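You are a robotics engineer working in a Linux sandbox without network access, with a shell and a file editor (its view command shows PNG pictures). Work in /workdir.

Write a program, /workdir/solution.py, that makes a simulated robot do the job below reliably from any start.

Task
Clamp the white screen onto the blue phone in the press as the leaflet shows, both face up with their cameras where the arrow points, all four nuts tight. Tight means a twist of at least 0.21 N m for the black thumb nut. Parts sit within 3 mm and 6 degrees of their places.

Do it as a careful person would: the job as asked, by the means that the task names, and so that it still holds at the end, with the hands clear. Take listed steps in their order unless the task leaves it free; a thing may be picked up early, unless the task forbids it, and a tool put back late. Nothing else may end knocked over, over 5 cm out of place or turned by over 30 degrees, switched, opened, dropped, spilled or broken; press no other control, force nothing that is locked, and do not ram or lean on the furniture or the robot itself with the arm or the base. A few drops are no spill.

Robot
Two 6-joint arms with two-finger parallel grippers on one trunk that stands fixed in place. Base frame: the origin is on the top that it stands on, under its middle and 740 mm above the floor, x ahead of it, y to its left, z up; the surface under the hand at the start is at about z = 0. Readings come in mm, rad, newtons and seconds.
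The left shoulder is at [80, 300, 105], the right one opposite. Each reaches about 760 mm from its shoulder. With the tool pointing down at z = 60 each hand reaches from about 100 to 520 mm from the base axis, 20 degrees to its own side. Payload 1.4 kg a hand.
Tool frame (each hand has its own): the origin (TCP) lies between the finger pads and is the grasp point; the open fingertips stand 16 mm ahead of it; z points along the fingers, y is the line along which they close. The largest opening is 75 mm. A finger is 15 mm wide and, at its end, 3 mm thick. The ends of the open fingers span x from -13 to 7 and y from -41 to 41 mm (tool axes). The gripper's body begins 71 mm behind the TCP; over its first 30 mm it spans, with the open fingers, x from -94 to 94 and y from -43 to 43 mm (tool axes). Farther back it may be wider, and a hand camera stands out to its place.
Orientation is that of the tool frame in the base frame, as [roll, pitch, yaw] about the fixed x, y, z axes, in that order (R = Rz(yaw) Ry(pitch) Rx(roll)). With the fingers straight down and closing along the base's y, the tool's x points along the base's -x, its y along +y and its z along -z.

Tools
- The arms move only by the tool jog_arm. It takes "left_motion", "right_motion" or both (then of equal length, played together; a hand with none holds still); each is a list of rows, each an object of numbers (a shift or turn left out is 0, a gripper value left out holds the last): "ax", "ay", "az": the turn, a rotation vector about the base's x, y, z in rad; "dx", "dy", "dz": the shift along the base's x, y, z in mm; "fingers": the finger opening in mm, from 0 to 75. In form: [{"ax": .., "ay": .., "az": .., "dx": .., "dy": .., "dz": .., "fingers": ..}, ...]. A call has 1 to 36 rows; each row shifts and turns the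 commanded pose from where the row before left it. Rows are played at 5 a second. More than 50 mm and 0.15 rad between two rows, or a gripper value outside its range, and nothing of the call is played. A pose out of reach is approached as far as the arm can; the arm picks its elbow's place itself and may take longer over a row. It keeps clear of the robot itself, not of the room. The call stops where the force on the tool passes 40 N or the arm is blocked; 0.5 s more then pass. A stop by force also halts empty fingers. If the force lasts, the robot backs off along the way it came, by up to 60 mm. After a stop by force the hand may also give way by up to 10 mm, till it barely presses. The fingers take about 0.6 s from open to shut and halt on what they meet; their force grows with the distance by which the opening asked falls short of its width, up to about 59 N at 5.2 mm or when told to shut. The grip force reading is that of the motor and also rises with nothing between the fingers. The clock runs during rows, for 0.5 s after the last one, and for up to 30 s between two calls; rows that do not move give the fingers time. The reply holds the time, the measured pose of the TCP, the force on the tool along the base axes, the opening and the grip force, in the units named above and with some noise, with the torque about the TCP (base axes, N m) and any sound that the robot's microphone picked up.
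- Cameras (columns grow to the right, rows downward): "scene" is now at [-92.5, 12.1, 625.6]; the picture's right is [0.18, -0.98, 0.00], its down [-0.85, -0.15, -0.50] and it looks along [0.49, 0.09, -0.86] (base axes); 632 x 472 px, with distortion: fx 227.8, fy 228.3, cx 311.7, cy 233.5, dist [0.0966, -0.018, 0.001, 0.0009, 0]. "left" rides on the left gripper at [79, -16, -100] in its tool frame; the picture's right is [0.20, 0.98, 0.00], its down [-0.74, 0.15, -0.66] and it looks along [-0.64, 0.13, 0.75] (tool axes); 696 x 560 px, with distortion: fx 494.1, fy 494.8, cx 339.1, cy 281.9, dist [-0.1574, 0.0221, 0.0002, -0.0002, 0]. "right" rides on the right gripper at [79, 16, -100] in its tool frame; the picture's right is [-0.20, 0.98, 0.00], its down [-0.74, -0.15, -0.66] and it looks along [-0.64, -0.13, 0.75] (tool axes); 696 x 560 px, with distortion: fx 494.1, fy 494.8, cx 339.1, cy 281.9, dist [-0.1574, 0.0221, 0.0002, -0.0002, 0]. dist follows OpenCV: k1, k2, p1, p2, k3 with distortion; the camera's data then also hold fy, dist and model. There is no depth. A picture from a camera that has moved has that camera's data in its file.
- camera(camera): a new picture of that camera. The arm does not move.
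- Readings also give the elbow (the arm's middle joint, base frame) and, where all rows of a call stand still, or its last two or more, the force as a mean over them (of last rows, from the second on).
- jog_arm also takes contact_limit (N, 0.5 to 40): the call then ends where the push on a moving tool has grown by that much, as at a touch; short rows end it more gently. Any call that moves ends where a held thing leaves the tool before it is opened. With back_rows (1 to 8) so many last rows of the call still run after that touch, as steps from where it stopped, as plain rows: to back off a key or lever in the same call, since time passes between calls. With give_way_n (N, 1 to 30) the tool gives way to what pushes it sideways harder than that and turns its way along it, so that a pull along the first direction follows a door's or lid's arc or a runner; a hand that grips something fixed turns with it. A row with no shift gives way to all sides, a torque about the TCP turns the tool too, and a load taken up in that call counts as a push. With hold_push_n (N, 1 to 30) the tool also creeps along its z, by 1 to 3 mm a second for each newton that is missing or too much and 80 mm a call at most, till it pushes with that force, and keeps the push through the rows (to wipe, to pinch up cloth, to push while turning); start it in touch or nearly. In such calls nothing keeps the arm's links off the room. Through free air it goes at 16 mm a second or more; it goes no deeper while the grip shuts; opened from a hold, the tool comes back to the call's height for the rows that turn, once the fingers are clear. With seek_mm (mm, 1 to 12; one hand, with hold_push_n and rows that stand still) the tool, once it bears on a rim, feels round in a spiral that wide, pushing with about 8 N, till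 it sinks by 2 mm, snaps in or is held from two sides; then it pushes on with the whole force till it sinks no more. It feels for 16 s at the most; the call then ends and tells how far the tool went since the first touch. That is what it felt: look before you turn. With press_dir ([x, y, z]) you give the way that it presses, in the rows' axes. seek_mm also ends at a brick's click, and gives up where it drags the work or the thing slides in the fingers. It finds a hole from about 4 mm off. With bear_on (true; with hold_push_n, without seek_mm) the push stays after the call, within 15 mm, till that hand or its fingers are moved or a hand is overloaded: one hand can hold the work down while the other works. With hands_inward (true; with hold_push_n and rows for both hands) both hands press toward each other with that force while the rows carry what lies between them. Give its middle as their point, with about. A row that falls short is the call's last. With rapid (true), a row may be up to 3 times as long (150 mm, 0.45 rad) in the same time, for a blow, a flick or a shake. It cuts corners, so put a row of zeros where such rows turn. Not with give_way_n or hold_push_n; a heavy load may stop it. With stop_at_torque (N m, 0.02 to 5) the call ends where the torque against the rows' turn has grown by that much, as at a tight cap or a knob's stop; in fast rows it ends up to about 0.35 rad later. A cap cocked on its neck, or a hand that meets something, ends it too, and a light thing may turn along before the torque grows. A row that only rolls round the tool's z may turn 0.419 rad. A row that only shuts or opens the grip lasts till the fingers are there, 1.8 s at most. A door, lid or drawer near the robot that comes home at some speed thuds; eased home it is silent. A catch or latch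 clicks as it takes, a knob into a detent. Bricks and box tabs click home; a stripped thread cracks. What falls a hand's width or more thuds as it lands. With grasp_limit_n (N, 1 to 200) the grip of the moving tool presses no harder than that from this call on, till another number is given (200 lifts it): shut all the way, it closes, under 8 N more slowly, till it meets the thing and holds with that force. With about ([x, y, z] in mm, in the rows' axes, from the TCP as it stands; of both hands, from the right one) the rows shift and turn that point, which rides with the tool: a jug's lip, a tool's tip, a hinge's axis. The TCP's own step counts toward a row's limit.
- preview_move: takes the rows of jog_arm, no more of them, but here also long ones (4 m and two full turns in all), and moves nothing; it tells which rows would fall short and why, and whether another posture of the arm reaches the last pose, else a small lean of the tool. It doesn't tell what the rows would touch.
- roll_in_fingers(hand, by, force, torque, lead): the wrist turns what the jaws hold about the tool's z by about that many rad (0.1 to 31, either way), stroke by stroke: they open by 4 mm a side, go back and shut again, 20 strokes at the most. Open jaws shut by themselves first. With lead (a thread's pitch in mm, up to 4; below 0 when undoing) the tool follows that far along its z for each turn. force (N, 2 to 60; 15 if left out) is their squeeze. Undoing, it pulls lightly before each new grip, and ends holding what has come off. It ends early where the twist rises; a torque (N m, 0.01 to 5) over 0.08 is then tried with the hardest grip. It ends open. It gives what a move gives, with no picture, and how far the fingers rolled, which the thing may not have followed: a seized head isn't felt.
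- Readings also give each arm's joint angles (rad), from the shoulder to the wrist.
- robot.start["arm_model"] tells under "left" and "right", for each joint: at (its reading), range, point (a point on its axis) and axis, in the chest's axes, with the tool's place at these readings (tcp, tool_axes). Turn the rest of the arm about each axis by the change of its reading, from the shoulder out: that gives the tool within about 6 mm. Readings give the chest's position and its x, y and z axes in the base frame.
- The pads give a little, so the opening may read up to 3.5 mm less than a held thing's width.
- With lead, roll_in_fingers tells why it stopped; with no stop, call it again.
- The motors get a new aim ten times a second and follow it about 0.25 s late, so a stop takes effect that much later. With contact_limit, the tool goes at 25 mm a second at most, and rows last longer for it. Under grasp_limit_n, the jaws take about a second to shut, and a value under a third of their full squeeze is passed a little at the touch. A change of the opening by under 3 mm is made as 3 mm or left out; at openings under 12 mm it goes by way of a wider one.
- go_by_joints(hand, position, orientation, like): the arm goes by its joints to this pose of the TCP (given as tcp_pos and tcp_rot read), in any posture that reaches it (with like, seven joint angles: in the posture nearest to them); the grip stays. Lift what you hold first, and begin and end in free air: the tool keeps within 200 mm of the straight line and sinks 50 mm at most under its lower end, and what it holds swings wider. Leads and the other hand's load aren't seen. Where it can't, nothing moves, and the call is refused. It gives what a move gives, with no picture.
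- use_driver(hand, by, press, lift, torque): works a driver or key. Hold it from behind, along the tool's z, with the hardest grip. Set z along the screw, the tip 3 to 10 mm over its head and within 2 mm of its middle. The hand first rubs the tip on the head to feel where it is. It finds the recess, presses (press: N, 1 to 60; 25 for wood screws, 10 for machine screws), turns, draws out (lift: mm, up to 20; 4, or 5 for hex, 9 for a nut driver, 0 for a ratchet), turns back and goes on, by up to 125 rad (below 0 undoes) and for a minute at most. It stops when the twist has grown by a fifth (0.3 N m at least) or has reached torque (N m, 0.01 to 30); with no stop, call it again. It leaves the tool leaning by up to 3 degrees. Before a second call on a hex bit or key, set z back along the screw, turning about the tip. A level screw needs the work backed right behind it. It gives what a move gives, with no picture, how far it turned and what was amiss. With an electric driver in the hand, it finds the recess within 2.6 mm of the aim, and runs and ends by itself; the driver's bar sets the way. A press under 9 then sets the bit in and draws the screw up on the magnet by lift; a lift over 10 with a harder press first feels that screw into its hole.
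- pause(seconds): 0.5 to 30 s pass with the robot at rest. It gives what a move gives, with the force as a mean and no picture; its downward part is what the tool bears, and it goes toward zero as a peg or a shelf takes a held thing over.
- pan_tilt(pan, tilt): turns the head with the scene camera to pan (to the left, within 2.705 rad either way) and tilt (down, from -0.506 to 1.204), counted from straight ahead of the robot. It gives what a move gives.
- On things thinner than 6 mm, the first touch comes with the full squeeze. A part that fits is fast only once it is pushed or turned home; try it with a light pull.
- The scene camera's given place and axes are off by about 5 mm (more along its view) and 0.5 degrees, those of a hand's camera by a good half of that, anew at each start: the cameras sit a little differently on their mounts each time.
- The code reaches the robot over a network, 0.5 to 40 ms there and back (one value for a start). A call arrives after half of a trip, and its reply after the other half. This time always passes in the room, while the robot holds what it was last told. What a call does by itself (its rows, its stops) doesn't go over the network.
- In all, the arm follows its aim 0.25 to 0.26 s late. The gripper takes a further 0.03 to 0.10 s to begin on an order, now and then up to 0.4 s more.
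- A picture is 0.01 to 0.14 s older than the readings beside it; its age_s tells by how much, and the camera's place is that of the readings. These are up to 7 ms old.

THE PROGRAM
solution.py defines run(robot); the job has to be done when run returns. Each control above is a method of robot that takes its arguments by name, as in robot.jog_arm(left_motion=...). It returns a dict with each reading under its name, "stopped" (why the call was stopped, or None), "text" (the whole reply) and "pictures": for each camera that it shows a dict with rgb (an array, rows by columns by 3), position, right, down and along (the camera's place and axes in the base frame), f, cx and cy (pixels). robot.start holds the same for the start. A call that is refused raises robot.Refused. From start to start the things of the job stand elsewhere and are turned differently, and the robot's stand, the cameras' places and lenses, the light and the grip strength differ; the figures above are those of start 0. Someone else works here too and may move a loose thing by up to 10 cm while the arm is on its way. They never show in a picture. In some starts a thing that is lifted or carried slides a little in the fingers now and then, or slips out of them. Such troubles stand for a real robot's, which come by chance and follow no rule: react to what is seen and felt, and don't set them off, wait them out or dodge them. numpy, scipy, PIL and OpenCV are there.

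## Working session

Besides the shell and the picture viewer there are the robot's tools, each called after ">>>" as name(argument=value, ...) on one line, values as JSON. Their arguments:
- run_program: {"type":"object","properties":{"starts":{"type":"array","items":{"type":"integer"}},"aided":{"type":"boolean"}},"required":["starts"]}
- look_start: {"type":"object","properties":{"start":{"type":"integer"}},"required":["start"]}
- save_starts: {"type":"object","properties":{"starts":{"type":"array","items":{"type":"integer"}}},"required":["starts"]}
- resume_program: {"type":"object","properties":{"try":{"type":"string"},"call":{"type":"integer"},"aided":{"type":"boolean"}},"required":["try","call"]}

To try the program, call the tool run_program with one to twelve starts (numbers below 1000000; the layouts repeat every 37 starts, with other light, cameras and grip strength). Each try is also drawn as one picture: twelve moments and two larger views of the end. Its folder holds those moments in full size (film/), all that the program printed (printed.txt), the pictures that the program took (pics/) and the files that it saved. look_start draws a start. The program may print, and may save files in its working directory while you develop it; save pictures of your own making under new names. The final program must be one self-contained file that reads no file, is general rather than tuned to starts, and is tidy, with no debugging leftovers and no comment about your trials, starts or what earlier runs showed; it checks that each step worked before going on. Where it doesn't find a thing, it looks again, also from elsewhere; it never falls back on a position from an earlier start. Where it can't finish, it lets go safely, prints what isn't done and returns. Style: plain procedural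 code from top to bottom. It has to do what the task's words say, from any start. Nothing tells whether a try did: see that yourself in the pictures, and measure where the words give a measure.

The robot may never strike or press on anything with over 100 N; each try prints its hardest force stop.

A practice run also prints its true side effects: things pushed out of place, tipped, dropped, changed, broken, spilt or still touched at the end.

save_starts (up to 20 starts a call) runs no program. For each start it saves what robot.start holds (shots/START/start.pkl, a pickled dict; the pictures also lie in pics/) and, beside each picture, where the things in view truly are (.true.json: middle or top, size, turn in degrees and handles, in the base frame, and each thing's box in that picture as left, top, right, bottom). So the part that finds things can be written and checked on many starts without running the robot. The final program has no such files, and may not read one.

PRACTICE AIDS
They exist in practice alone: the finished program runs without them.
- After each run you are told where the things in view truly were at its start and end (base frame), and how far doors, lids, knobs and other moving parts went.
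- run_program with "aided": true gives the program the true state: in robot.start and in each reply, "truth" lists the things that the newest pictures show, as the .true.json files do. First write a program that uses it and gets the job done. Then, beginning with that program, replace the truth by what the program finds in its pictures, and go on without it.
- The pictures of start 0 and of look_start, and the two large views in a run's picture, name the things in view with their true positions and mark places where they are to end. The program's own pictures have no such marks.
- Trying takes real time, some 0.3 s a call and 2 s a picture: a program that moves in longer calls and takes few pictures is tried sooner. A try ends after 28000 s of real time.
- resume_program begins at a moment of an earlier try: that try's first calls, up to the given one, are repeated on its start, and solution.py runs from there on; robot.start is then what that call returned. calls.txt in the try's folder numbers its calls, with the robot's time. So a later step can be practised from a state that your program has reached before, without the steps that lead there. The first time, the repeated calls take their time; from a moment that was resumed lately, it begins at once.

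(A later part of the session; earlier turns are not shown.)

```bash
cd /workdir && ls && wc -l src/*.py dev/*.py && cat mk.sh && cat src/10_geom.py src/15_arm.py
```

```text
S0.pkl
S1.pkl
S2.pkl
S3.pkl
ba0.pkl
ba0.py
cal.py
calf.py
calp.pkl
calp.py
calq.py
calr.py
crop.py
dev
dv.py
err_009_start0.pkl
err_009_start1.pkl
err_009_start2.pkl
err_009_start3.pkl
leaf.pkl
lg.py
mk.sh
mont.py
mont2.py
mount0.pkl
pics
press.pkl
runs
sheet.py
shots
solution.py
src
start0
t1.py
t10.py
t11.py
t12.py
t13.py
t14.py
t15.py
t16.py
t17.py
t18.py
t19.py
t2.py
t3.py
t4.py
t5.py
t5b.py
t6.py
t7.py
t8.py
t9.py
tr.py
v
   90 src/10_geom.py
   72 src/15_arm.py
   71 src/20_edges.py
   41 src/25_hand.py
   96 src/27_parts.py
  163 src/30_fit.py
   86 src/35_colour.py
   96 src/40_calib.py
  139 src/45_room.py
  104 src/50_motion.py
  178 src/55_see.py
   42 dev/base.py
   25 dev/e1.py
   26 dev/e2.py
   21 dev/expl.py
   35 dev/h.py
   38 dev/kin.py
 1323 total
#!/bin/bash
cat src/[0-9]*.py "$@" > solution.py; python3 -c "import ast;ast.parse(open('solution.py').read())" && wc -l solution.py
import cv2
import numpy as np
from scipy.spatial.transform import Rotation

# ---------------------------------------------------------------- geometry (mm, rad; poses are 4 x 4)

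UP = np.array([0.0, 0.0, 1.0])


def unit(v):
    v = np.asarray(v, float)
    return v / (np.linalg.norm(v, axis=-1, keepdims=True) + 1e-12)


def turn(v):
    return cv2.Rodrigues(np.asarray(v, float))[0]


def turn_of(R):
    return Rotation.from_matrix(R).as_rotvec()


def pose(p=(0, 0, 0), R=None):
    T = np.eye(4)
    T[:3, 3] = p
    if R is not None:
        T[:3, :3] = R
    return T


def flat(x, y, z=0.0, yaw=0.0):
    return pose((x, y, z), turn([0, 0, yaw]))


def inv(T):
    return pose(-T[:3, :3].T @ T[:3, 3], T[:3, :3].T)


def apply(T, X):
    return np.asarray(X, float) @ T[:3, :3].T + T[:3, 3]


def step_of(T):
    return np.r_[T[:3, 3], turn_of(T[:3, :3])]


def stepped(d):
    return pose(d[:3], turn(d[3:]))


def yaw_of(T):
    return np.arctan2(T[1, 0], T[0, 0])


def tilt_of(T):
    return np.arccos(np.clip(T[2, 2], -1, 1))


def wrap(a):
    return (a + np.pi) % (2 * np.pi) - np.pi


def gap_between(A, B):
    d = step_of(inv(A) @ B)
    return np.linalg.norm(d[:3]), np.linalg.norm(d[3:])


def lifted(T, dz):
    return pose((0, 0, dz)) @ T


def rect(x0, x1, y0, y1):
    return np.array([[x0, y0], [x1, y0], [x1, y1], [x0, y1]], float)


def circle(r, x=0.0, y=0.0, n=32):
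    a = np.arange(n) * 2 * np.pi / n
    return np.c_[x + r * np.cos(a), y + r * np.sin(a)]


def rounded(a, b, r):
    t = np.linspace(0, np.pi / 2, 4)
    corners = [(a - r, b - r), (r - a, b - r), (r - a, r - b), (a - r, r - b)]
    return np.vstack([np.c_[x + r * np.cos(t + k * np.pi / 2), y + r * np.sin(t + k * np.pi / 2)]
                      for k, (x, y) in enumerate(corners)])


def at_height(poly, z):
    return np.c_[poly, np.full(len(poly), float(z))]


# ---------------------------------------------------------------- the arms

HANDS = ("left", "right")
JOINTS = [0, 1, 3, 4, 5, 6]
DOWN = np.diag([-1.0, 1.0, -1.0])


def arm_of(start, hand):
    """The arm's joints, and the measures of its upper arm, forearm and wrist."""
    model = start["arm_model"][hand]
    at, axis = np.array(model["at"])[JOINTS], unit(np.array(model["axis"])[JOINTS])
    point = np.array(model["point"])[JOINTS] + np.round(start["chest position"])
    tool = pose(model["tcp"] + np.round(start["chest position"]),
                Rotation.from_matrix(np.array(model["tool_axes"]).T).as_matrix())
    wrist = point[5] + axis[5] * ((point[4] - point[5]) @ axis[5])
    links = np.diff([*point[1:4], wrist], axis=0)
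    out = np.cross(axis[1], UP)
    foot = np.r_[point[0, :2], point[1, 2]]
    return dict(limits=np.array(model["range"])[JOINTS], side=-np.sign(axis[0, 2]), wrist=apply(inv(tool), wrist),
                shoulder=(foot, (point[1] - foot) @ out), lengths=np.linalg.norm(links, axis=1),
                bend=wrap(np.arctan2(links @ out, links @ UP) - np.cumsum(at[1:4])))


def arm_at(arm, q):
    """For joint angles: the tool's pose, and the points of shoulder, elbow, wrist bend and wrist."""
    q = np.asarray(q, float)[..., None]
    heading = -arm["side"] * q[..., 0, :]
    out = np.cos(heading) * (1, 0, 0) + np.sin(heading) * (0, 1, 0)
    across = np.cross(UP, out)
    angles = np.cumsum(q[..., 1:4, :], -2) + arm["bend"][:, None]
    links = np.sin(angles) * out[..., None, :] + np.cos(angles) * UP
    shoulder = (arm["shoulder"][0] + out * arm["shoulder"][1])[..., None, :]
    points = np.cumsum(np.concatenate([shoulder, links * arm["lengths"][:, None]], -2), -2)
    z = np.sin(q[..., 4, :]) * links[..., 2, :] - arm["side"] * np.cos(q[..., 4, :]) * across
    pivot, roll = np.cross(links[..., 2, :], across), -arm["side"] * q[..., 5, :]
    x = np.sin(roll) * np.cross(pivot, z) - np.cos(roll) * pivot
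    T = np.zeros(q.shape[:-2] + (4, 4))
    T[..., :3, :3], T[..., 3, 3] = np.stack([x, np.cross(z, x), z], -1), 1
    T[..., :3, 3] = points[..., 3, :] - T[..., :3, :3] @ arm["wrist"]
    return T, points


def tool_at(arm, q):
    return arm_at(arm, q)[0]


def joints_for(arm, T):
    """The joint angles for tool poses; a pose out of reach gives a stretched arm."""
    R = T[..., :3, :3]
    wrist = T[..., :3, 3] + R @ arm["wrist"]
    out = unit((wrist - arm["shoulder"][0]) * (1, 1, 0))
    across, along = np.cross(UP, out), R[..., 2]
    sideways = (along * across).sum(-1)
    last = unit(along - across * sideways[..., None])
    a, b, c = arm["lengths"]
    span = wrist - c * last - arm["shoulder"][0] - out * arm["shoulder"][1]
    d = np.linalg.norm(span, axis=-1)
    lean = np.arctan2((span * out).sum(-1), span[..., 2])
    upper = lean - np.arccos(np.clip((a * a + d * d - b * b) / (2 * a * d), -1, 1))
    fore = lean + np.arccos(np.clip((b * b + d * d - a * a) / (2 * b * d), -1, 1))
    hand = np.arctan2((last * out).sum(-1), last[..., 2]) % (2 * np.pi)
    sums = np.stack([upper, fore, hand], -1) - arm["bend"]
    pivot = np.cross(last, across)
    roll = np.arctan2((R[..., 1] * pivot).sum(-1), -(R[..., 0] * pivot).sum(-1))
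    return np.stack([-arm["side"] * np.arctan2(out[..., 1], out[..., 0]), *np.moveaxis(np.diff(sums, prepend=0), -1, 0),
                     np.arccos(-arm["side"] * sideways), -arm["side"] * roll], -1)


def aimed(yaw, lean=0.0, towards=0.0):
    """The tool pointing down with its camera side opposite yaw, leant so that its fingers point towards a heading."""
    return turn(lean * np.array([np.sin(towards), -np.cos(towards), 0])) @ turn([0, 0, yaw]) @ DOWN
```

```bash
cd /workdir && cat src/20_edges.py src/25_hand.py src/27_parts.py
```

```text
# ---------------------------------------------------------------- edge models
# An edge is a row: start, end, the normals of its two faces, the way out of the shape, the mix of red, green
# and blue in which the shape stands out (zeros: any), and its weight where both faces are seen.

ANY = (0, 0, 0)
DARK = (-0.58, -0.58, -0.58)
LIGHT = (0.58, 0.58, 0.58)
RED = (0.82, -0.41, -0.41)
ORANGE = (0.7, 0, -0.7)
GREEN = (-0.7, 0.7, 0)
YELLOW = (0.41, 0.41, -0.82)
BLUE = (-0.7, 0, 0.7)


def drawn(poly, z, colour, hole=False):
    """The outline of a flat mark; poly runs counterclockwise."""
    a = at_height(poly, z)
    b = np.roll(a, -1, 0)
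    out = unit(np.cross(b - a, UP)) * (-1 if hole else 1)
    return [np.r_[p, q, UP, UP, o, colour, -1] for p, q, o in zip(a, b, out)], []


def loft(rings, colour, crease=0.5, smooth=False, solid=True):
    """A body through rings (polygon, height), from the bottom up."""
    rings = [at_height(p, z) for p, z in rings]
    n = len(rings[0])
    sides = [unit(np.cross(np.roll(a, -1, 0) - a, b - a)) for a, b in zip(rings, rings[1:])]
    faces = [np.tile(-UP, (n, 1))] + sides + [np.tile(UP, (n, 1))]
    edges = []
    for k, ring in enumerate(rings):
        for i in range(n):
            f, g = faces[k][i], faces[k + 1][i]
            edges.append(np.r_[ring[i], ring[(i + 1) % n], f, g, unit(f + g), colour, crease])
            if k < len(sides):
                f, g = sides[k][i - 1], sides[k][i]
                edges.append(np.r_[ring[i], rings[k + 1][i], f, g, unit(f + g), colour, 0 if smooth else crease])
    planes = [np.r_[-UP, rings[0][0, 2]], np.r_[UP, -rings[-1][0, 2]]]
    planes += [np.r_[f, -f @ p] for ring, side in zip(rings, sides) for p, f in zip(ring, side)]
    return edges, [np.array(planes)] if solid else []


def block(poly, z0, z1, colour, **kind):
    return loft([(poly, z0), (poly, z1)], colour, **kind)


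def only_hiding(piece):
    return [], piece[1]


def sample_count(length, spacing):
    return np.maximum(1, np.round(length / spacing)).astype(int)


def shifted(piece, T):
    R = T[:3, :3]
    edges = [np.r_[apply(T, e[:6].reshape(2, 3)).ravel(), (e[6:15].reshape(3, 3) @ R.T).ravel(), e[15:]] for e in piece[0]]
    return edges, [planes @ inv(T) for planes in piece[1]]


def make_model(pieces, spacing, one_colour=False):
    """Points along the edges of the pieces, and the convex bodies that may hide them."""
    E = np.array([e for piece in pieces for e in piece[0]])
    length = np.linalg.norm(E[:, 3:6] - E[:, :3], axis=1)
    count = sample_count(length, spacing)
    index = np.repeat(np.arange(len(E)), count)
    t = np.concatenate([(np.arange(c) + 0.5) / c for c in count])[:, None]
    E = E[index]
    return dict(X=E[:, :3] * (1 - t) + E[:, 3:6] * t, along=unit(E[:, 3:6] - E[:, :3]), f=E[:, 6:9], g=E[:, 9:12],
                out=E[:, 12:15], colour=E[:, 15:18], crease=E[:, 18], span=(length / count)[index],
                bodies=[b for piece in pieces for b in piece[1]], one_colour=one_colour)

# ---------------------------------------------------------------- the gripper (tool frame)

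# Sections of a finger: z, back x, front x, and its inner and outer face, counted from the opening.
FINGER = [(-66, -72, 7, 3.3, 26), (-53, -67.6, 5.8, 3.55, 25.2), (-10.8, -29.9, 5.8, 0.87, 7.6),
          (16.1, -6.6, 5.8, 0.03, 2.8)]


def finger_rings(gap, side):
    return [(rect(back, front, *sorted((side * (gap / 2 + a), side * (gap / 2 + b)))), z)
            for z, back, front, a, b in FINGER]


def finger_model(gap):
    pieces = []
    for side in (1, -1):
        rings = finger_rings(gap, side)
        pieces.append(loft(rings[1:], DARK, crease=0, solid=False))
        pieces += [only_hiding(loft(rings[k:k + 2], DARK)) for k in range(3)]
    return make_model(pieces, 1.0)


def free_of_gripper(view, mount, gap):
    free = np.ones(view["img"].shape[:2], np.uint8)
    for side in (1, -1):
        rings = [at_height(*ring) for ring in finger_rings(gap, side)]
        for a, b in zip(rings, rings[1:]):
            X = np.vstack([a + (b - a) * t for t in np.linspace(0, 1, 4)])
            for k in range(0, 12, 4):
                hull = cv2.convexHull(np.round(project(view, apply(inv(mount), X[k:k + 8]))).astype(np.int32))
                cv2.fillConvexPoly(free, hull, 0)
    rail = project(view, apply(inv(mount), [(7, y, -58) for y in np.linspace(-75, 75, 9)]))
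    cv2.fillPoly(free, [np.round(np.vstack([rail, rail[::-1] + (0, 600)])).astype(np.int32)], 0)
    return cv2.erode(free, np.ones((3, 3), np.uint8))


def nominal_mount(hand):
    s = 1 if hand == "left" else -1
    right, along = unit([0.203 * s, 0.979, 0]), unit([-0.643, 0.133 * s, 0.754])
    right = unit(right - along * (right @ along))
    return pose((78.7, -16.45 * s, -99.4), np.c_[right, np.cross(along, right), along])

# ---------------------------------------------------------------- the parts (own frames: on their foot, z up)

SLAB_TOP, PIN_TOP, POST_TOP, PLATE_TOP = 14.0, 26.0, 68.0, 6.0
CORNERS = [(1, 1), (1, -1), (-1, -1), (-1, 1)]
POSTS = np.array(CORNERS) * (98.0, 35.0)
PINS = np.array(CORNERS) * (70.5, 37.0)


def arrow(tail, head, tip, shaft, wide, y):
    return np.array([[tail, -shaft], [head, -shaft], [head, -wide], [tip, 0], [head, wide], [head, shaft],
                     [tail, shaft]]) + (0, y)


def press_model():
    """x runs along the arrow."""
    slab = rect(-119.9, 119.9, -59.9, 59.9)
    pieces = [loft([(slab, 0), (slab, 12.6), (rect(-118.5, 118.5, -58.5, 58.5), SLAB_TOP)], ANY, crease=0),
              drawn(arrow(-40, 17.8, 40, 6.05, 15, 0), SLAB_TOP, ORANGE),
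              drawn(arrow(-25, 11, 25, 2.4, 6, -52), SLAB_TOP, ORANGE)]
    pieces += [only_hiding(block(rect(*ends, -12, 12), 0, 5, ANY)) for ends in ((-143, -120), (120, 143))]
    for post, pin in zip(POSTS, PINS):
        rod, square = circle(3.9, *post, 24), rect(-3, 3, -3, 3) + pin
        pieces.append(loft([(rod, SLAB_TOP), (rod, 66.5), (circle(3.1, *post, 24), POST_TOP)], ANY, crease=0, smooth=True))
        pieces.append(loft([(square, SLAB_TOP), (square, 24.2), (rect(-1.7, 1.7, -1.7, 1.7) + pin, PIN_TOP)], ANY))
    return make_model(pieces, 1.5)



def phone_model():
    """x runs towards the camera."""
    marks = [(rounded(60.1, 26.6, 4.5), LIGHT), (rect(-45.3, 15.1, -21.2, 21.2), DARK),
             (rect(20.2, 47.8, -21.2, 21.2), DARK), (rect(23.7, 36.6, -3.15, 16.8), LIGHT),
             (rect(25, 44.2, -14.3, -8), LIGHT), (rect(-56.8, -49.3, -14.7, 14.7), DARK),
             (circle(1, n=12) * (3.8, 4.7) + (54.8, 0), DARK)]
    body = only_hiding(block(rounded(63, 29.5, 4), 0, 8, ANY))
    return make_model([body] + [drawn(poly, 8, colour) for poly, colour in marks], 1.5)


def screen_model():
    """x runs towards the camera."""
    marks = [rect(-52.2, 48.5, -26.45, 26.45), circle(3.1, 56.05, 0, 12), rect(55, 56.8, 8.4, 19.9)]
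    return make_model([block(rounded(63, 29.55, 4), 1.4, 2, LIGHT, crease=0)] + [drawn(m, 2, DARK) for m in marks], 1.5)


def pad_model():
    return make_model([block(rounded(62, 28.4, 4), 0.8, 10, YELLOW, smooth=True)], 1.5)


def plate_model():
    knob = [(circle(13.4), 14), (circle(14.65), 15.2), (circle(14.65), 32.4), (circle(13.4), 33.6)]
    pieces = [block(rect(-112, 112, -48, 48), 0.8, PLATE_TOP, RED, crease=0.3), loft(knob, DARK, crease=0, smooth=True),
              only_hiding(block(circle(9), PLATE_TOP, 14, DARK))]
    return make_model(pieces + [drawn(circle(4.6, *post, 12), PLATE_TOP, DARK) for post in POSTS], 1.5)


def stop_model():
    """The origin is under the hole; the arms run along -x and -y."""
    arm = [(rect(-21, -6, -7, 3), 0), (rect(-21, -6, -7, 3), 11.2), (rect(-21, -6, -4.8, 3), 14)]
    return make_model([block(rect(-7, 8, -7, 8), 0, 14, DARK, crease=0), drawn(rect(-3.15, 3.15, -3.15, 3.15), 14, DARK),
                       loft(arm, DARK, crease=0), loft([(p[::-1, ::-1], z) for p, z in arm], DARK, crease=0)], 1.0, True)


def spring_model():
    return make_model([block(circle(9.4), 0, 12, GREEN, crease=0.3, smooth=True), drawn(circle(4.3, n=16), 12, DARK)], 1.0)


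def nut_model():
    rings = [(circle(14.1), 0), (circle(14.7), 0.6), (circle(14.7), 12.4), (circle(14.1), 13)]
    return make_model([loft(rings, DARK, crease=0, smooth=True), drawn(circle(4.3, n=16), 13, DARK)], 1.0)


LEAFLET_FACE = pose((0, -96, 2), turn([np.radians(62), 0, 0]))


def leaflet_model():
    pictures = [rect(34, 166, 15, 74), np.array([[-89, 141], [-22, 123], [-9, 141], [-76, 158]]),
                np.array([[-155, 59], [-60, 28], [-45, 56], [-135, 78]])]
    pieces = [block(rect(-210, 210, 0, 298), -2, 0, LIGHT, crease=0)] + [drawn(p, 0, (0, -0.7, -0.7)) for p in pictures]
    return make_model([shifted(piece, LEAFLET_FACE) for piece in pieces], 4)


def part_kind(model, low, high, count, width, squeeze, **more):
    """A kind of part: its box, how many there are, its width in the fingers and the force that holds it."""
    return dict(model=model, low=np.array(low, float), high=np.array(high, float), count=count, width=width,
                squeeze=squeeze, **more)


PRESS, LEAFLET = press_model(), leaflet_model()
KINDS = {"stop": part_kind(stop_model(), (-21, -21, 0), (8, 8, 14), 4, 29, 30, colour="dark"),
         "phone": part_kind(phone_model(), (-63, -29.5, 0), (63, 29.5, 8), 1, 59, 25, colour="dark"),
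         "screen": part_kind(screen_model(), (-63, -29.5, 0), (63, 29.5, 2), 1, 59, 15, colour="dark"),
         "pad": part_kind(pad_model(), (-62, -28.5, 0), (62, 28.5, 10), 1, 57, 8, colour="yellow"),
         "plate": part_kind(plate_model(), (-112, -48, 0), (112, 48, PLATE_TOP), 1, 29.5, 45, colour="red"),
         "spring": part_kind(spring_model(), (-9.5, -9.5, 0), (9.5, 9.5, 12), 4, 19, 8, colour="green"),
         "nut": part_kind(nut_model(), (-15, -15, 0), (15, 15, 13), 4, 30, 25, colour="dark")}
ROUND = ("spring", "nut")
```

```bash
cd /workdir && cat src/30_fit.py src/35_colour.py
```

```text
# ---------------------------------------------------------------- fitting models to pictures
# A view is a dict: img, the lens, cam (the camera's pose) and free (the pixels that the gripper leaves free).


def project(view, X):
    z = np.maximum(X[..., 2], 1.0)
    x, y = X[..., 0] / z, X[..., 1] / z
    k1, k2, p1, p2 = view["dist"][:4]
    r2 = np.minimum(x * x + y * y, 4.0)
    k = 1 + k1 * r2 + k2 * r2 * r2
    return np.stack([view["f"] * (x * k + 2 * p1 * x * y + p2 * (r2 + 2 * x * x)) + view["cx"],
                     view["fy"] * (y * k + p1 * (r2 + 2 * y * y) + 2 * p2 * x * y) + view["cy"]], -1)


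def pixels_of(view, X):
    return project(view, apply(inv(view["cam"]), X))


def rays_of(view, uv):
    K = np.array([[view["f"], 0, view["cx"]], [0, view["fy"], view["cy"]], [0, 0, 1]])
    stop = (cv2.TERM_CRITERIA_COUNT, 20, 0)
    xy = cv2.undistortPointsIter(np.asarray(uv, float).reshape(-1, 1, 2), K, view["dist"], None, None, stop)
    return unit(np.c_[xy.reshape(-1, 2), np.ones(len(xy))]) @ view["cam"][:3, :3].T


def on_level(view, uv, z):
    """Where the rays through these pixels meet the height z."""
    d, eye = rays_of(view, uv), view["cam"][:3, 3]
    return eye + d * ((z - eye[2]) / np.minimum(d[:, 2], -1e-3))[:, None]


def mask_at(mask, uv):
    u, v = np.round(uv[..., 0]).astype(int), np.round(uv[..., 1]).astype(int)
    inside = (u >= 2) & (v >= 2) & (u < mask.shape[1] - 2) & (v < mask.shape[0] - 2)
    return inside & (mask[np.where(inside, v, 0), np.where(inside, u, 0)] > 0)


def hidden_by(bodies, X, eye):
    """Which of the points lie behind one of the convex bodies."""
    hidden = np.zeros(len(X), bool)
    for planes in bodies:
        a, b = X @ planes[:, :3].T + planes[:, 3], planes[:, :3] @ eye + planes[:, 3]
        t = a / np.where(np.abs(a - b) < 1e-9, 1e-9, a - b)
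        enter = np.where((a > 0) & (b <= 0), t, 0).max(1)
        leave = np.where((a <= 0) & (b > 0), t, 1).min(1)
        hidden |= (enter < leave) & ~((a > 0) & (b > 0)).any(1)
    return hidden


def visible_edges(view, model, T, others=()):
    """The model's points in sight at pose T: index, pixel, outward normal in the picture, colour and weight."""
    C = inv(view["cam"]) @ T
    eye = inv(C)[:3, 3]
    to_eye = unit(eye - model["X"])
    f, g = (model["f"] * to_eye).sum(1) > 0, (model["g"] * to_eye).sum(1) > 0
    fold = f & g & (model["crease"] > 0)
    i = np.flatnonzero((f != g) | fold | (f & (model["crease"] < 0)))
    X = apply(C, model["X"][i])
    uv = project(view, X)
    keep = (X[:, 2] > 20) & mask_at(view["free"], uv)
    i, X, uv = i[keep], X[keep], uv[keep]
    near = model["X"][i] + 0.15 * model["out"][i] + 0.3 * to_eye[i]
    beyond = near - to_eye[i] * (60 * model["one_colour"] * (f != g)[i])[:, None]
    keep = ~hidden_by(model["bodies"], beyond, eye)
    for other, S in others:
        rel = inv(S) @ T
        keep &= ~hidden_by(other["bodies"], apply(rel, near), apply(rel, eye))
    i, X, uv = i[keep], X[keep], uv[keep]
    tangent = (project(view, X + 0.1 * model["along"][i] @ C[:3, :3].T) - uv) / 0.1
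    normal = unit(tangent[:, ::-1] * (1, -1))
    outward = project(view, X + 0.1 * model["out"][i] @ C[:3, :3].T) - uv
    normal *= np.where((normal * outward).sum(1) < 0, -1, 1)[:, None]
    weight = np.minimum(np.linalg.norm(tangent, axis=1) * model["span"][i] / 4, 2)
    weight *= np.where(fold[i], model["crease"][i], 1)
    return i, uv, normal, model["colour"][i] * ~fold[i, None], weight


def edge_strength(view, uv, normal, colour, reach):
    """For each point, how strongly an edge shows at each pixel from -reach to reach along its normal."""
    s = np.arange(-reach - 2, reach + 3, dtype=np.float32)
    line = uv[:, None] + s[:, None] * normal[:, None]
    side = (normal[:, ::-1] * (1, -1))[:, None]
    profile = 0
    for k in (-1.2, 0, 1.2):
        at = (line + k * side).astype(np.float32)
        profile = profile + cv2.remap(view["img"], at, None, cv2.INTER_LINEAR, borderMode=cv2.BORDER_REPLICATE) / 3
    slope = (profile[:, :-2] - profile[:, 2:]) / (profile[:, 1:-1].mean(2, keepdims=True) * 0.15 + 100) * 115
    signed = (slope * colour[:, None]).sum(2)
    strength = np.where(colour.any(1)[:, None], signed, np.linalg.norm(slope, axis=2))
    return strength * mask_at(view["free"], line[:, 1:-1])


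def find_edges(view, uv, normal, colour, reach):
    """The offset of the likeliest edge along each normal, and how far it can be trusted (0 to 1)."""
    g = edge_strength(view, uv, normal, colour, reach)
    a, b, c = g[:, :-2], g[:, 1:-1], g[:, 2:]
    s = np.arange(-reach, reach + 1)
    peak = (b >= a) & (b > c) & (a != 0) & (c != 0)
    k = np.argmax(np.where(peak, b, 0) * np.exp(-0.7 * (s / reach) ** 2), 1)
    rows = np.arange(len(uv))
    a, b, c, peak = a[rows, k], b[rows, k], c[rows, k], peak[rows, k]
    offset = s[k] + 0.5 * (a - c) / np.minimum(a - 2 * b + c, -1e-6)
    return np.where(peak, offset, 0), peak * np.clip((b - 4) / 14, 0, 1)


def edge_rows(view, C, X, normal):
    """How far each edge point moves along its normal for a small step of the model in its own frame."""
    Xc = apply(C, X)
    uv = project(view, Xc)
    J = np.stack([((project(view, Xc + 0.01 * C[:3, k]) - uv) * normal).sum(1) / 0.01 for k in range(3)], 1)
    return np.c_[J, np.cross(X, J)]


def spread(*sigma):
    """The information of a pose that is known to so many mm (three) and degrees (three)."""
    return np.diag(1 / np.r_[sigma[:3], np.radians(sigma[3:])] ** 2)


def fit(view, model, T, prior, reaches=(8, 5, 3, 3), others=(), mean=None):
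    """Draws the pose T to the picture's edges; prior is the information that ties it to mean (or to T)."""
    mean = T if mean is None else mean
    result = dict(T=T, info=np.zeros((6, 6)), match=0.0, length=0.0)
    for reach in reaches:
        i, uv, normal, colour, weight = visible_edges(view, model, T, others)
        if len(i) < 8:
            break
        offset, trust = find_edges(view, uv, normal, colour, reach)
        J = edge_rows(view, inv(view["cam"]) @ T, model["X"][i], normal)
        off_mean = step_of(inv(T) @ mean)
        d = np.zeros(6)
        for scale in np.geomspace(reach, max(0.5, reach / 6), 6):
            w = weight * trust / (1 + ((offset - J @ d) / scale) ** 2) ** 2
            info = J.T @ (J * w[:, None])
            d = np.linalg.solve(info + prior, J.T @ (w * offset) + prior @ off_mean)
        T = T @ stepped(d)
        hit = weight * trust * (np.abs(offset - J @ d) < 1.0)
        result = dict(T=T, info=info, match=hit.sum() / weight.sum(), length=4 * hit.sum())
    return result


def slid_to_edges(view, model, T, shift, others=()):
    """Slides the model over the picture by up to shift pixels; gives how well it lies at best, and its pose."""
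    i, uv, normal, colour, weight = visible_edges(view, model, T, others)
    if len(i) < 8:
        return 0.0, T
    if "slopes" not in view:
        soft = cv2.GaussianBlur(view["img"], (0, 0), 1.4)
        view["slopes"] = [cv2.Sobel(soft, -1, *d) / 4 * (view["free"][..., None] > 0) for d in ((1, 0), (0, 1))]
    k = slice(None, None, 1 + len(i) // 250)
    uv, normal, colour, weight = uv[k], normal[k], colour[k], weight[k]
    steps = np.arange(-shift, shift + 1, 2 if shift < 30 else 3)
    grid = np.stack(np.meshgrid(steps, steps), -1).reshape(-1, 2)
    at = (uv[:, None] + grid).astype(np.float32)
    gx, gy = [cv2.remap(g, at, None, cv2.INTER_NEAREST) for g in view["slopes"]]
    slope = -gx * normal[:, None, :1] - gy * normal[:, None, 1:]
    signed = np.einsum("nkc,nc->nk", slope, colour)
    strength = np.where(colour.any(1)[:, None], signed, np.linalg.norm(slope, axis=2))
    score = weight @ np.clip(strength / 20, -0.3, 1) / weight.sum()
    best = np.argmax(score * (1 - 0.1 * (grid ** 2).sum(1) / max(shift, 1) ** 2))
    distance = np.linalg.norm(apply(T, model["X"][i]).mean(0) - view["cam"][:3, 3])
    before, after = rays_of(view, [uv.mean(0), uv.mean(0) + grid[best]])
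    return score[best], pose((after - before) * distance) @ T

# ---------------------------------------------------------------- colours (the table top is scaled to a grey of 150)


def coloured(view, name):
    r, g, b = np.moveaxis(view["img"] + 4, 2, 0)
    if name == "dark":
        light = (r + g + b) / 3
        size = 2 * int(view["f"] ** 2 / 5000 + 4) + 1
        around = cv2.morphologyEx(light * view["free"], cv2.MORPH_CLOSE, np.ones((size, size), np.uint8))
        mask = (light < np.clip(0.55 * around, 45, 85)) & (r < 1.35 * g) & (g < 1.35 * r + 3)
    else:
        mask = {"green": (g > 1.45 * r) & (g > 1.1 * b) & (g > 28), "red": (r > 1.9 * g) & (g < 1.5 * b) & (r > 45),
                "orange": (r > 1.2 * g) & (g > 1.2 * b), "yellow": (g > 1.8 * b) & (r < 1.3 * g) & (g > 70)}[name]
    return (mask * view["free"]).astype(np.uint8)


def blobs(view, mask, z, least, most):
    """Patches of a mask that cover so many square mm at the height z: their middle, area, long way and size."""
    count, labels, stats, _ = cv2.connectedComponentsWithStats(mask)
    found = []
    for k in range(1, count):
        if stats[k, 4] < 4:
            continue
        uv = np.argwhere(labels == k)[:, ::-1].astype(float)
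        uv = uv[::1 + len(uv) // 3000]
        X, du, dv = [on_level(view, uv + d, z)[:, :2] for d in ((0, 0), (1, 0), (0, 1))]
        du, dv = du - X, dv - X
        cell = np.abs(du[:, 0] * dv[:, 1] - du[:, 1] * dv[:, 0]) + 1e-9
        area = cell.mean() * stats[k, 4]
        if least < area < most and np.abs(X).max() < 1200:
            middle = np.average(X, 0, cell)
            sizes, ways = np.linalg.eigh(np.cov(X.T, aweights=cell))
            found.append(dict(at=middle, area=area, yaw=np.arctan2(ways[1, 1], ways[0, 1]),
                              size=np.sqrt(12 * np.maximum(sizes[::-1], 0)), pixel=uv.mean(0), points=X))
    return found


def table_colour(view):
    grid = [(x, y, 0) for x in range(90, 420, 10) for y in range(-230, 231, 10)]
    uv = pixels_of(view, grid)
    ahead = apply(inv(view["cam"]), grid)[:, 2] > 50
    u, v = np.round(uv[ahead & mask_at(view["free"], uv)]).astype(int).T
    colours = view["img"][v, u]
    colours = colours[colours.sum(1) > 0.6 * np.percentile(colours.sum(1), 80)]
    tint = colours / colours.sum(1, keepdims=True)
    crowd = (np.linalg.norm(tint[::5, None] - tint, axis=2) < 0.012)
    warm = np.argsort(tint[::5, 0] - tint[::5, 2]).argsort() / len(crowd)
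    return np.median(colours[crowd[np.argmax(crowd.sum(1) * (0.2 + warm))]], 0)


def best_fit(view, model, guesses, prior, shift, reaches, others=(), keep=3, mean=None):
    """Tries the guessed poses and gives the fit that matches best."""
    slid = [(*slid_to_edges(view, model, T, shift, others), T) for T in guesses]
    slid.sort(key=lambda s: -s[0])
    fits = [fit(view, model, T, prior, reaches, others, guess if mean is None else mean) for _, T, guess in slid[:keep]]
    return max(fits, key=lambda f: f["match"], default=dict(T=None, match=0.0, length=0.0))


def colours_at(view, X):
    """The picture's colours at those of the points that it shows."""
    uv = pixels_of(view, X)
    seen = mask_at(view["free"], uv) & (apply(inv(view["cam"]), X)[:, 2] > 20)
    u, v = np.round(uv[seen]).astype(int).T
    return view["img"][v, u], seen


def arrow_evidence(view, T):
    """Above zero where the arrows on the press lie as T has them, below where they lie the other way round."""
    marks = at_height([(x, y) for x in (20, 22, 24) for y in (-10, -9, 9, 10)] + [(x, -52) for x in range(-20, 21, 3)], SLAB_TOP)
    sides = [colours_at(view, apply(T @ flat(0, 0, 0, a), marks))[0] @ ORANGE for a in (0, np.pi)]
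    return sides[0].mean() - sides[1].mean() if min(map(len, sides)) > 8 else 0.0


def find_press(view):
    guesses = [flat(*b["at"], 0, b["yaw"] + a) for b in blobs(view, coloured(view, "orange"), SLAB_TOP, 300, 2500)
               for a in (0, np.pi)]
    prior = spread(20, 20, 3, 0.5, 0.5, 10)
    found = best_fit(view, PRESS, guesses, prior, 4, (5, 4, 3, 2, 2), keep=4)
    if found["match"] > 0 and arrow_evidence(view, found["T"]) < 0:
        found = fit(view, PRESS, found["T"] @ flat(0, 0, 0, np.pi), prior, (3, 2, 2))
    return found


def find_leaflet(view, press):
    guesses = [press @ flat(x, 282) for x in range(-180, 181, 30)]
    return best_fit(view, LEAFLET, guesses, spread(40, 15, 5, 0.7, 0.7, 4), 10, (6, 4, 3, 2, 2))
```

```bash
cd /workdir && cat src/40_calib.py src/45_room.py
```

```text
# ---------------------------------------------------------------- where the hands truly are
# A Kalman filter learns, from pictures of the press, each arm's joint offsets (6) and the error of its foot (6),
# and the press's place (x, y, yaw). The state of the whole job is kept in S.

S = {}
ERRORS = {"left": slice(0, 12), "right": slice(12, 24)}
ARM_DOUBT = np.r_[np.radians([1.5, 0.6, 0.6, 2.8, 1.6, 2.2]), 1.5, 1.5, 2, np.radians([0.2, 0.4, 0.15])]
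FOOT_LEAN = np.radians(-0.85)
PLAY = np.r_[0.5, 0.5, 0.5, np.radians([0.14, 0.14, 0.14])]


def begin_filter(press):
    S["state"] = np.r_[np.tile(FOOT_LEAN * (np.arange(12) == 10), 2), press[:2, 3], yaw_of(press)]
    S["doubt"] = np.diag(np.r_[ARM_DOUBT, ARM_DOUBT, 7, 7, np.radians(1.2)] ** 2)


def press_pose(state=None):
    x, y, yaw = (S["state"] if state is None else state)[24:]
    return flat(x, y, 0, yaw)


def foot_error(hand, state):
    foot = pose(S["arm"][hand]["shoulder"][0] * (1, 1, 0))
    return foot @ stepped(state[ERRORS[hand]][6:]) @ inv(foot)


def with_offsets(arm, T, offsets):
    return tool_at(arm, joints_for(arm, T) + offsets)


def corrected(hand, reading, state=None):
    state = S["state"] if state is None else state
    return foot_error(hand, state) @ with_offsets(S["arm"][hand], reading, state[ERRORS[hand]][:6])


def as_read(hand, T):
    return with_offsets(S["arm"][hand], inv(foot_error(hand, S["state"])) @ T, -S["state"][ERRORS[hand]][:6])


def joints_of(hand, T):
    return joints_for(S["arm"][hand], inv(foot_error(hand, S["state"])) @ T)


def tool_for(hand, q):
    return foot_error(hand, S["state"]) @ tool_at(S["arm"][hand], q)


def leeway(hand, q):
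    """How far these joint angles are from the limits, and the elbow from being stretched."""
    low, high = S["arm"][hand]["limits"].T + S["state"][ERRORS[hand]][:6]
    return np.minimum(q - np.maximum(low, [-1.9, -0.5, 0.6, -9, 0.5, -9]), np.minimum(high, [1.9, 9, 2.7, 9, 2.65, 9]) - q).min(-1)


def carried(T):
    """Takes a small step in one frame to the same step in a frame in which that one has the pose T."""
    R = T[:3, :3]
    return np.block([[R, np.cross(T[:3, 3], R.T).T], [np.zeros((3, 3)), R]])


def seen_doubt(view, T, press=False):
    """How a thing at T would seem to shift with the filter's state, and the covariance that the joints' play adds."""
    hand, columns = view["hand"], []
    tool = corrected(hand, view["reading"])
    for k in range(27):
        state = S["state"] + 1e-4 * (np.arange(27) == k)
        thing = press_pose(state) @ inv(press_pose()) @ T if press else T
        moved = corrected(hand, view["reading"], state) if k // 12 == HANDS.index(hand) else tool
        columns.append(step_of(inv(T) @ tool @ inv(moved) @ thing) / 1e-4)
    G = carried(inv(T) @ tool)
    return np.array(columns).T, G @ np.diag(PLAY ** 2) @ G.T


def learn_from_press(view, others=(), model=None):
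    """Finds the press in a hand's picture and improves the filter; gives the fit, in the view's new frame."""
    P, model = press_pose(), model or PRESS
    H, play = seen_doubt(view, P, True)
    doubt = H @ S["doubt"] @ H.T + play
    distance = np.linalg.norm(view["cam"][:3, 3] - P[:3, 3])
    shift = int(np.clip(3 * np.sqrt(np.trace(doubt[:3, :3])) * view["f"] / distance, 8, 75))
    turns = np.radians([0, -2.5, 2.5, -5, 5]) if shift > 20 else [0]
    reaches = (14, 9, 6, 4, 3, 2, 2) if shift > 20 else (5, 4, 3, 2, 2)
    found = best_fit(view, model, [P @ flat(0, 0, 0, a) for a in turns], np.linalg.inv(doubt), shift, reaches, others,
                     mean=P)
    if found["match"] < 0.55 or found["length"] < 350:
        return None
    noise = play + np.linalg.inv(found["info"] / 4 + spread(30, 30, 30, 10, 10, 10))
    miss, total = step_of(inv(P) @ found["T"]), H @ S["doubt"] @ H.T + noise
    if miss @ np.linalg.solve(total, miss) > 60:
        return None
    gain = S["doubt"] @ H.T @ np.linalg.inv(total)
    S["state"] = S["state"] + gain @ miss
    S["doubt"] = S["doubt"] - gain @ H @ S["doubt"] + np.diag(np.r_[ARM_DOUBT, ARM_DOUBT, 0, 0, 0] / 100) ** 2
    camera = corrected(hand := view["hand"], view["reading"]) @ S["mount"][hand]
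    found["T"], view["cam"] = camera @ inv(view["cam"]) @ found["T"], camera
    return found

# ---------------------------------------------------------------- keeping clear
# The arm is a cloud of balls (x, y, z, radius); an obstacle is a box with a margin.

WALLS = (610.0, 410.0)
JOINT_REACH = np.array([450, 450, 350, 260, 190, 110])


def gripper_balls(hand, gap):
    s = 1 if hand == "left" else -1
    rows = [np.linspace((-44, 0, -100, 32), (-44, 0, -170, 33), 4), np.linspace((-10, 0, -116, 8), (70, -14 * s, -110, 9), 5),
            [(87, -18 * s, -109, 24), (-80, 0, -95, 20)]]
    rows += [np.linspace((x, -42, -76, 15), (x, 42, -76, 15), 4) for x in (-20, -45, -70)]
    for side in (1, -1):
        for z, back, thick, count in ((14, -8, 3.2, 3), (7, -14, 4.4, 3), (-2, -22, 6, 3), (-12, -31, 8, 3),
                                      (-25, -43, 13.5, 3), (-42, -58, 21, 3), (-60, -95, 28, 4)):
            r, y = thick * 0.62, side * (gap + thick) / 2
            rows.append(np.linspace((6 - thick / 2, y, z, r), (back + thick / 2, y, z, r), count))
    return np.vstack(rows)


def arm_balls(hand, q, tool_balls):
    """For joint angles (n, 6): the balls of the whole arm, with those that ride on the tool last."""
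    T, points = arm_at(S["arm"][hand], q)
    foot = foot_error(hand, S["state"])
    across = np.cross(UP, unit(points[:, 0] - S["arm"][hand]["shoulder"][0]))
    T, (shoulder, elbow, bend, wrist) = foot @ T, np.moveaxis(apply(foot, points), 1, 0)
    pivot = np.cross(unit(wrist - bend), across)
    fore = elbow + 60 * np.cross(unit(bend - elbow), across)
    parts = [(shoulder + (elbow - shoulder) * t, 48) for t in (0.3, 0.5, 0.75, 1)]
    parts += [(fore + (bend - fore) * t, 42) for t in (0, 0.25, 0.5, 0.75, 1)]
    parts += [(wrist + pivot * 72, 38), (wrist + pivot * 45, 38), ((wrist + bend) / 2 + pivot * 35, 34)]
    links = np.stack([np.c_[p, np.full(len(p), r)] for p, r in parts], 1)
    riding = tool_balls[:, :3] @ np.swapaxes(T[:, :3, :3], 1, 2) + T[:, None, :3, 3]
    return np.concatenate([links, np.dstack([riding, np.tile(tool_balls[:, 3], (len(T), 1))])], 1)


def box(T, low, high, margin=0.0):
    low, high = np.array(low, float), np.array(high, float)
    return inv(T @ pose((low + high) / 2)), (high - low) / 2, margin


def part_boxes(part):
    kind, T = KINDS[part["kind"]], part["T"]
    if part["kind"] == "stop":
        return [box(T, (-7, -7, 0), (8, 8, 14)), box(T, (-21, -7, 0), (0, 3, 14)), box(T, (-7, -21, 0), (3, 0, 14))]
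    if part["kind"] in ROUND:
        core = 0.4 * kind["high"][0]
        return [box(T, (-core, -core, 0), (core, core, kind["high"][2] - core), 1.2 * core)]
    knob = [box(T, (-14, -14, 0), (14, 14, 34))] if part["kind"] == "plate" else []
    return [box(T, kind["low"], kind["high"])] + knob


def fixed_boxes():
    """The walls, the next bench, the leaflet, the mast and the arms' feet."""
    P, base = press_pose(), np.eye(4)
    boxes = [box(P, (WALLS[0], -2000, -100), (2000, 2000, 1500), 14), box(P, (-2000, WALLS[1], -100), (2000, 2000, 1500), 14),
             box(P, (-2000, -2000, -100), (-WALLS[0] - 40, 2000, 150), 14),
             box(S["leaflet"] @ LEAFLET_FACE, (-210, 0, -170), (210, 298, 0), 12),
             box(base, (-70, -25, 0), (25, 25, 800), 22), box(base, (-35, -35, 0), (35, 35, 5), 20)]
    for hand in HANDS:
        foot = pose(S["arm"][hand]["shoulder"][0] * (1, 1, 0))
        boxes += [box(foot, (-36, -100, 0), (36, 100, 12), 2), box(foot, (-15, -15, 0), (15, 15, 120), 45)]
    return boxes


def obstacles(hand, leaving=(), passing=False):
    """All that a hand must keep clear of; in passing, the press counts as a block as high as its posts."""
    P = press_pose()
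    boxes = fixed_boxes() + [box(P, (-143, -12, 0), (143, 12, 9)), box(P, (-120, -60, 0), (120, 60, SLAB_TOP))]
    boxes += [box(P, (*(post - 1), 0), (*(post + 1), POST_TOP - 3), 3) for post in POSTS]
    if passing:
        boxes += [box(P, (-104, -41, 0), (104, 41, POST_TOP)), box(P, (-2000, -2000, -100), (2000, 2000, 20))]
    for part in S["parts"]:
        if part is not S["held"] and not any(part is other for other in leaving):
            boxes += part_boxes(part)
    other = other_hand(hand)
    balls = arm_balls(other, joints_now(other)[None], gripper_balls(other, 75))[0]
    return boxes + [box(pose(b[:3]), (0, 0, 0), (0, 0, 0), b[3] + 25) for b in balls[(balls[:, 3] > 14)]]


def clearance(hand, q, tool_balls, boxes, most=25.0):
    """For joint angles (n, 6): the least distance of the arm from the boxes and of its hand from its own upper arm."""
    balls = arm_balls(hand, q, tool_balls)
    upper, riding = balls[:, :3, None], balls[:, None, 12:]
    own = np.linalg.norm(upper[..., :3] - riding[..., :3], axis=-1) - upper[..., 3] - riding[..., 3]
    least = np.minimum(own.min((1, 2)), most)
    balls = balls[:, 2:]
    low, high = (balls[..., :3] - balls[..., 3:]).min(0), (balls[..., :3] + balls[..., 3:]).max(0)
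    middle, extent = (low + high) / 2, (high - low) / 2
    for into, half, margin in boxes:
        near = (np.abs(apply(into, middle)) - extent @ np.abs(into[:3, :3].T) - half).max(1) < most + margin
        if near.any():
            d = np.abs(apply(into, balls[:, near, :3])) - half
            distance = np.linalg.norm(np.maximum(d, 0), axis=-1) + np.minimum(d.max(-1), 0) - balls[:, near, 3]
            least = np.minimum(least, distance.min(1) - margin)
    return least


def load_balls():
    """The held part as balls in the tool's frame."""
    if S["held"] is None:
        return np.zeros((0, 4))
    kind = KINDS[S["held"]["kind"]]
    xs, ys = [np.linspace(a + 3, b - 3, 2 + int((b - a) / 35)) for a, b in zip(kind["low"][:2], kind["high"][:2])]
    points = apply(inv(S["grip"]), [(x, y, 4) for x in xs for y in ys])
    return np.c_[points, np.full(len(points), 4.0)]


def between(a, b):
    return np.linspace(a, b, 2 + int(np.abs((b - a) * JOINT_REACH).max() / 12))


def route(hand, goal, gap):
    """Joint angles along a free way from where the arm is to the goal, or None."""
    start, balls = joints_now(hand), np.vstack([gripper_balls(hand, gap), load_balls()])
    boxes = obstacles(hand, passing=True)
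    ends = clearance(hand, np.array([start, goal]), balls, boxes)
    draw = np.random.default_rng(0)
    ways = [[]]
    for count, scatter in ((1, 0.15), (1, 0.35), (2, 0.35), (2, 0.6)):
        along = np.sort(draw.uniform(0, 1, (150, count, 1)), 1)
        noise = draw.normal((0, -0.8, 0, 0, 0, 0), (0.4, 0.8, 0.8, 0.8, 0.3, 0.6), (150, count, 6))
        via = start + (goal - start) * along + scatter * noise
        via = via[(leeway(hand, via) > 0.05).all(1)]
        if len(via):
            via = via[(clearance(hand, via.reshape(-1, 6), balls, boxes).reshape(-1, count) > 14).all(1)]
            length = np.linalg.norm(np.diff(via, axis=1, prepend=start[None, None] + 0 * via[:, :1],
                                            append=goal[None, None] + 0 * via[:, :1]) * JOINT_REACH, axis=2).sum(1)
            ways += list(via[np.argsort(length)[:25]])
        for way in ways:
            corners = [start, *way, goal]
            path = np.vstack([between(a, b)[1:] for a, b in zip(corners, corners[1:])])
            from_ends = [np.linalg.norm((path - end) * JOINT_REACH, axis=1) for end in (start, goal)]
            needed = np.minimum(np.minimum(ends[0] - 1 + from_ends[0] / 15, ends[1] - 1 + from_ends[1] / 15), 9)
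            if (clearance(hand, path, balls, boxes) >= needed).all():
                return path
        ways = []
    return None
```

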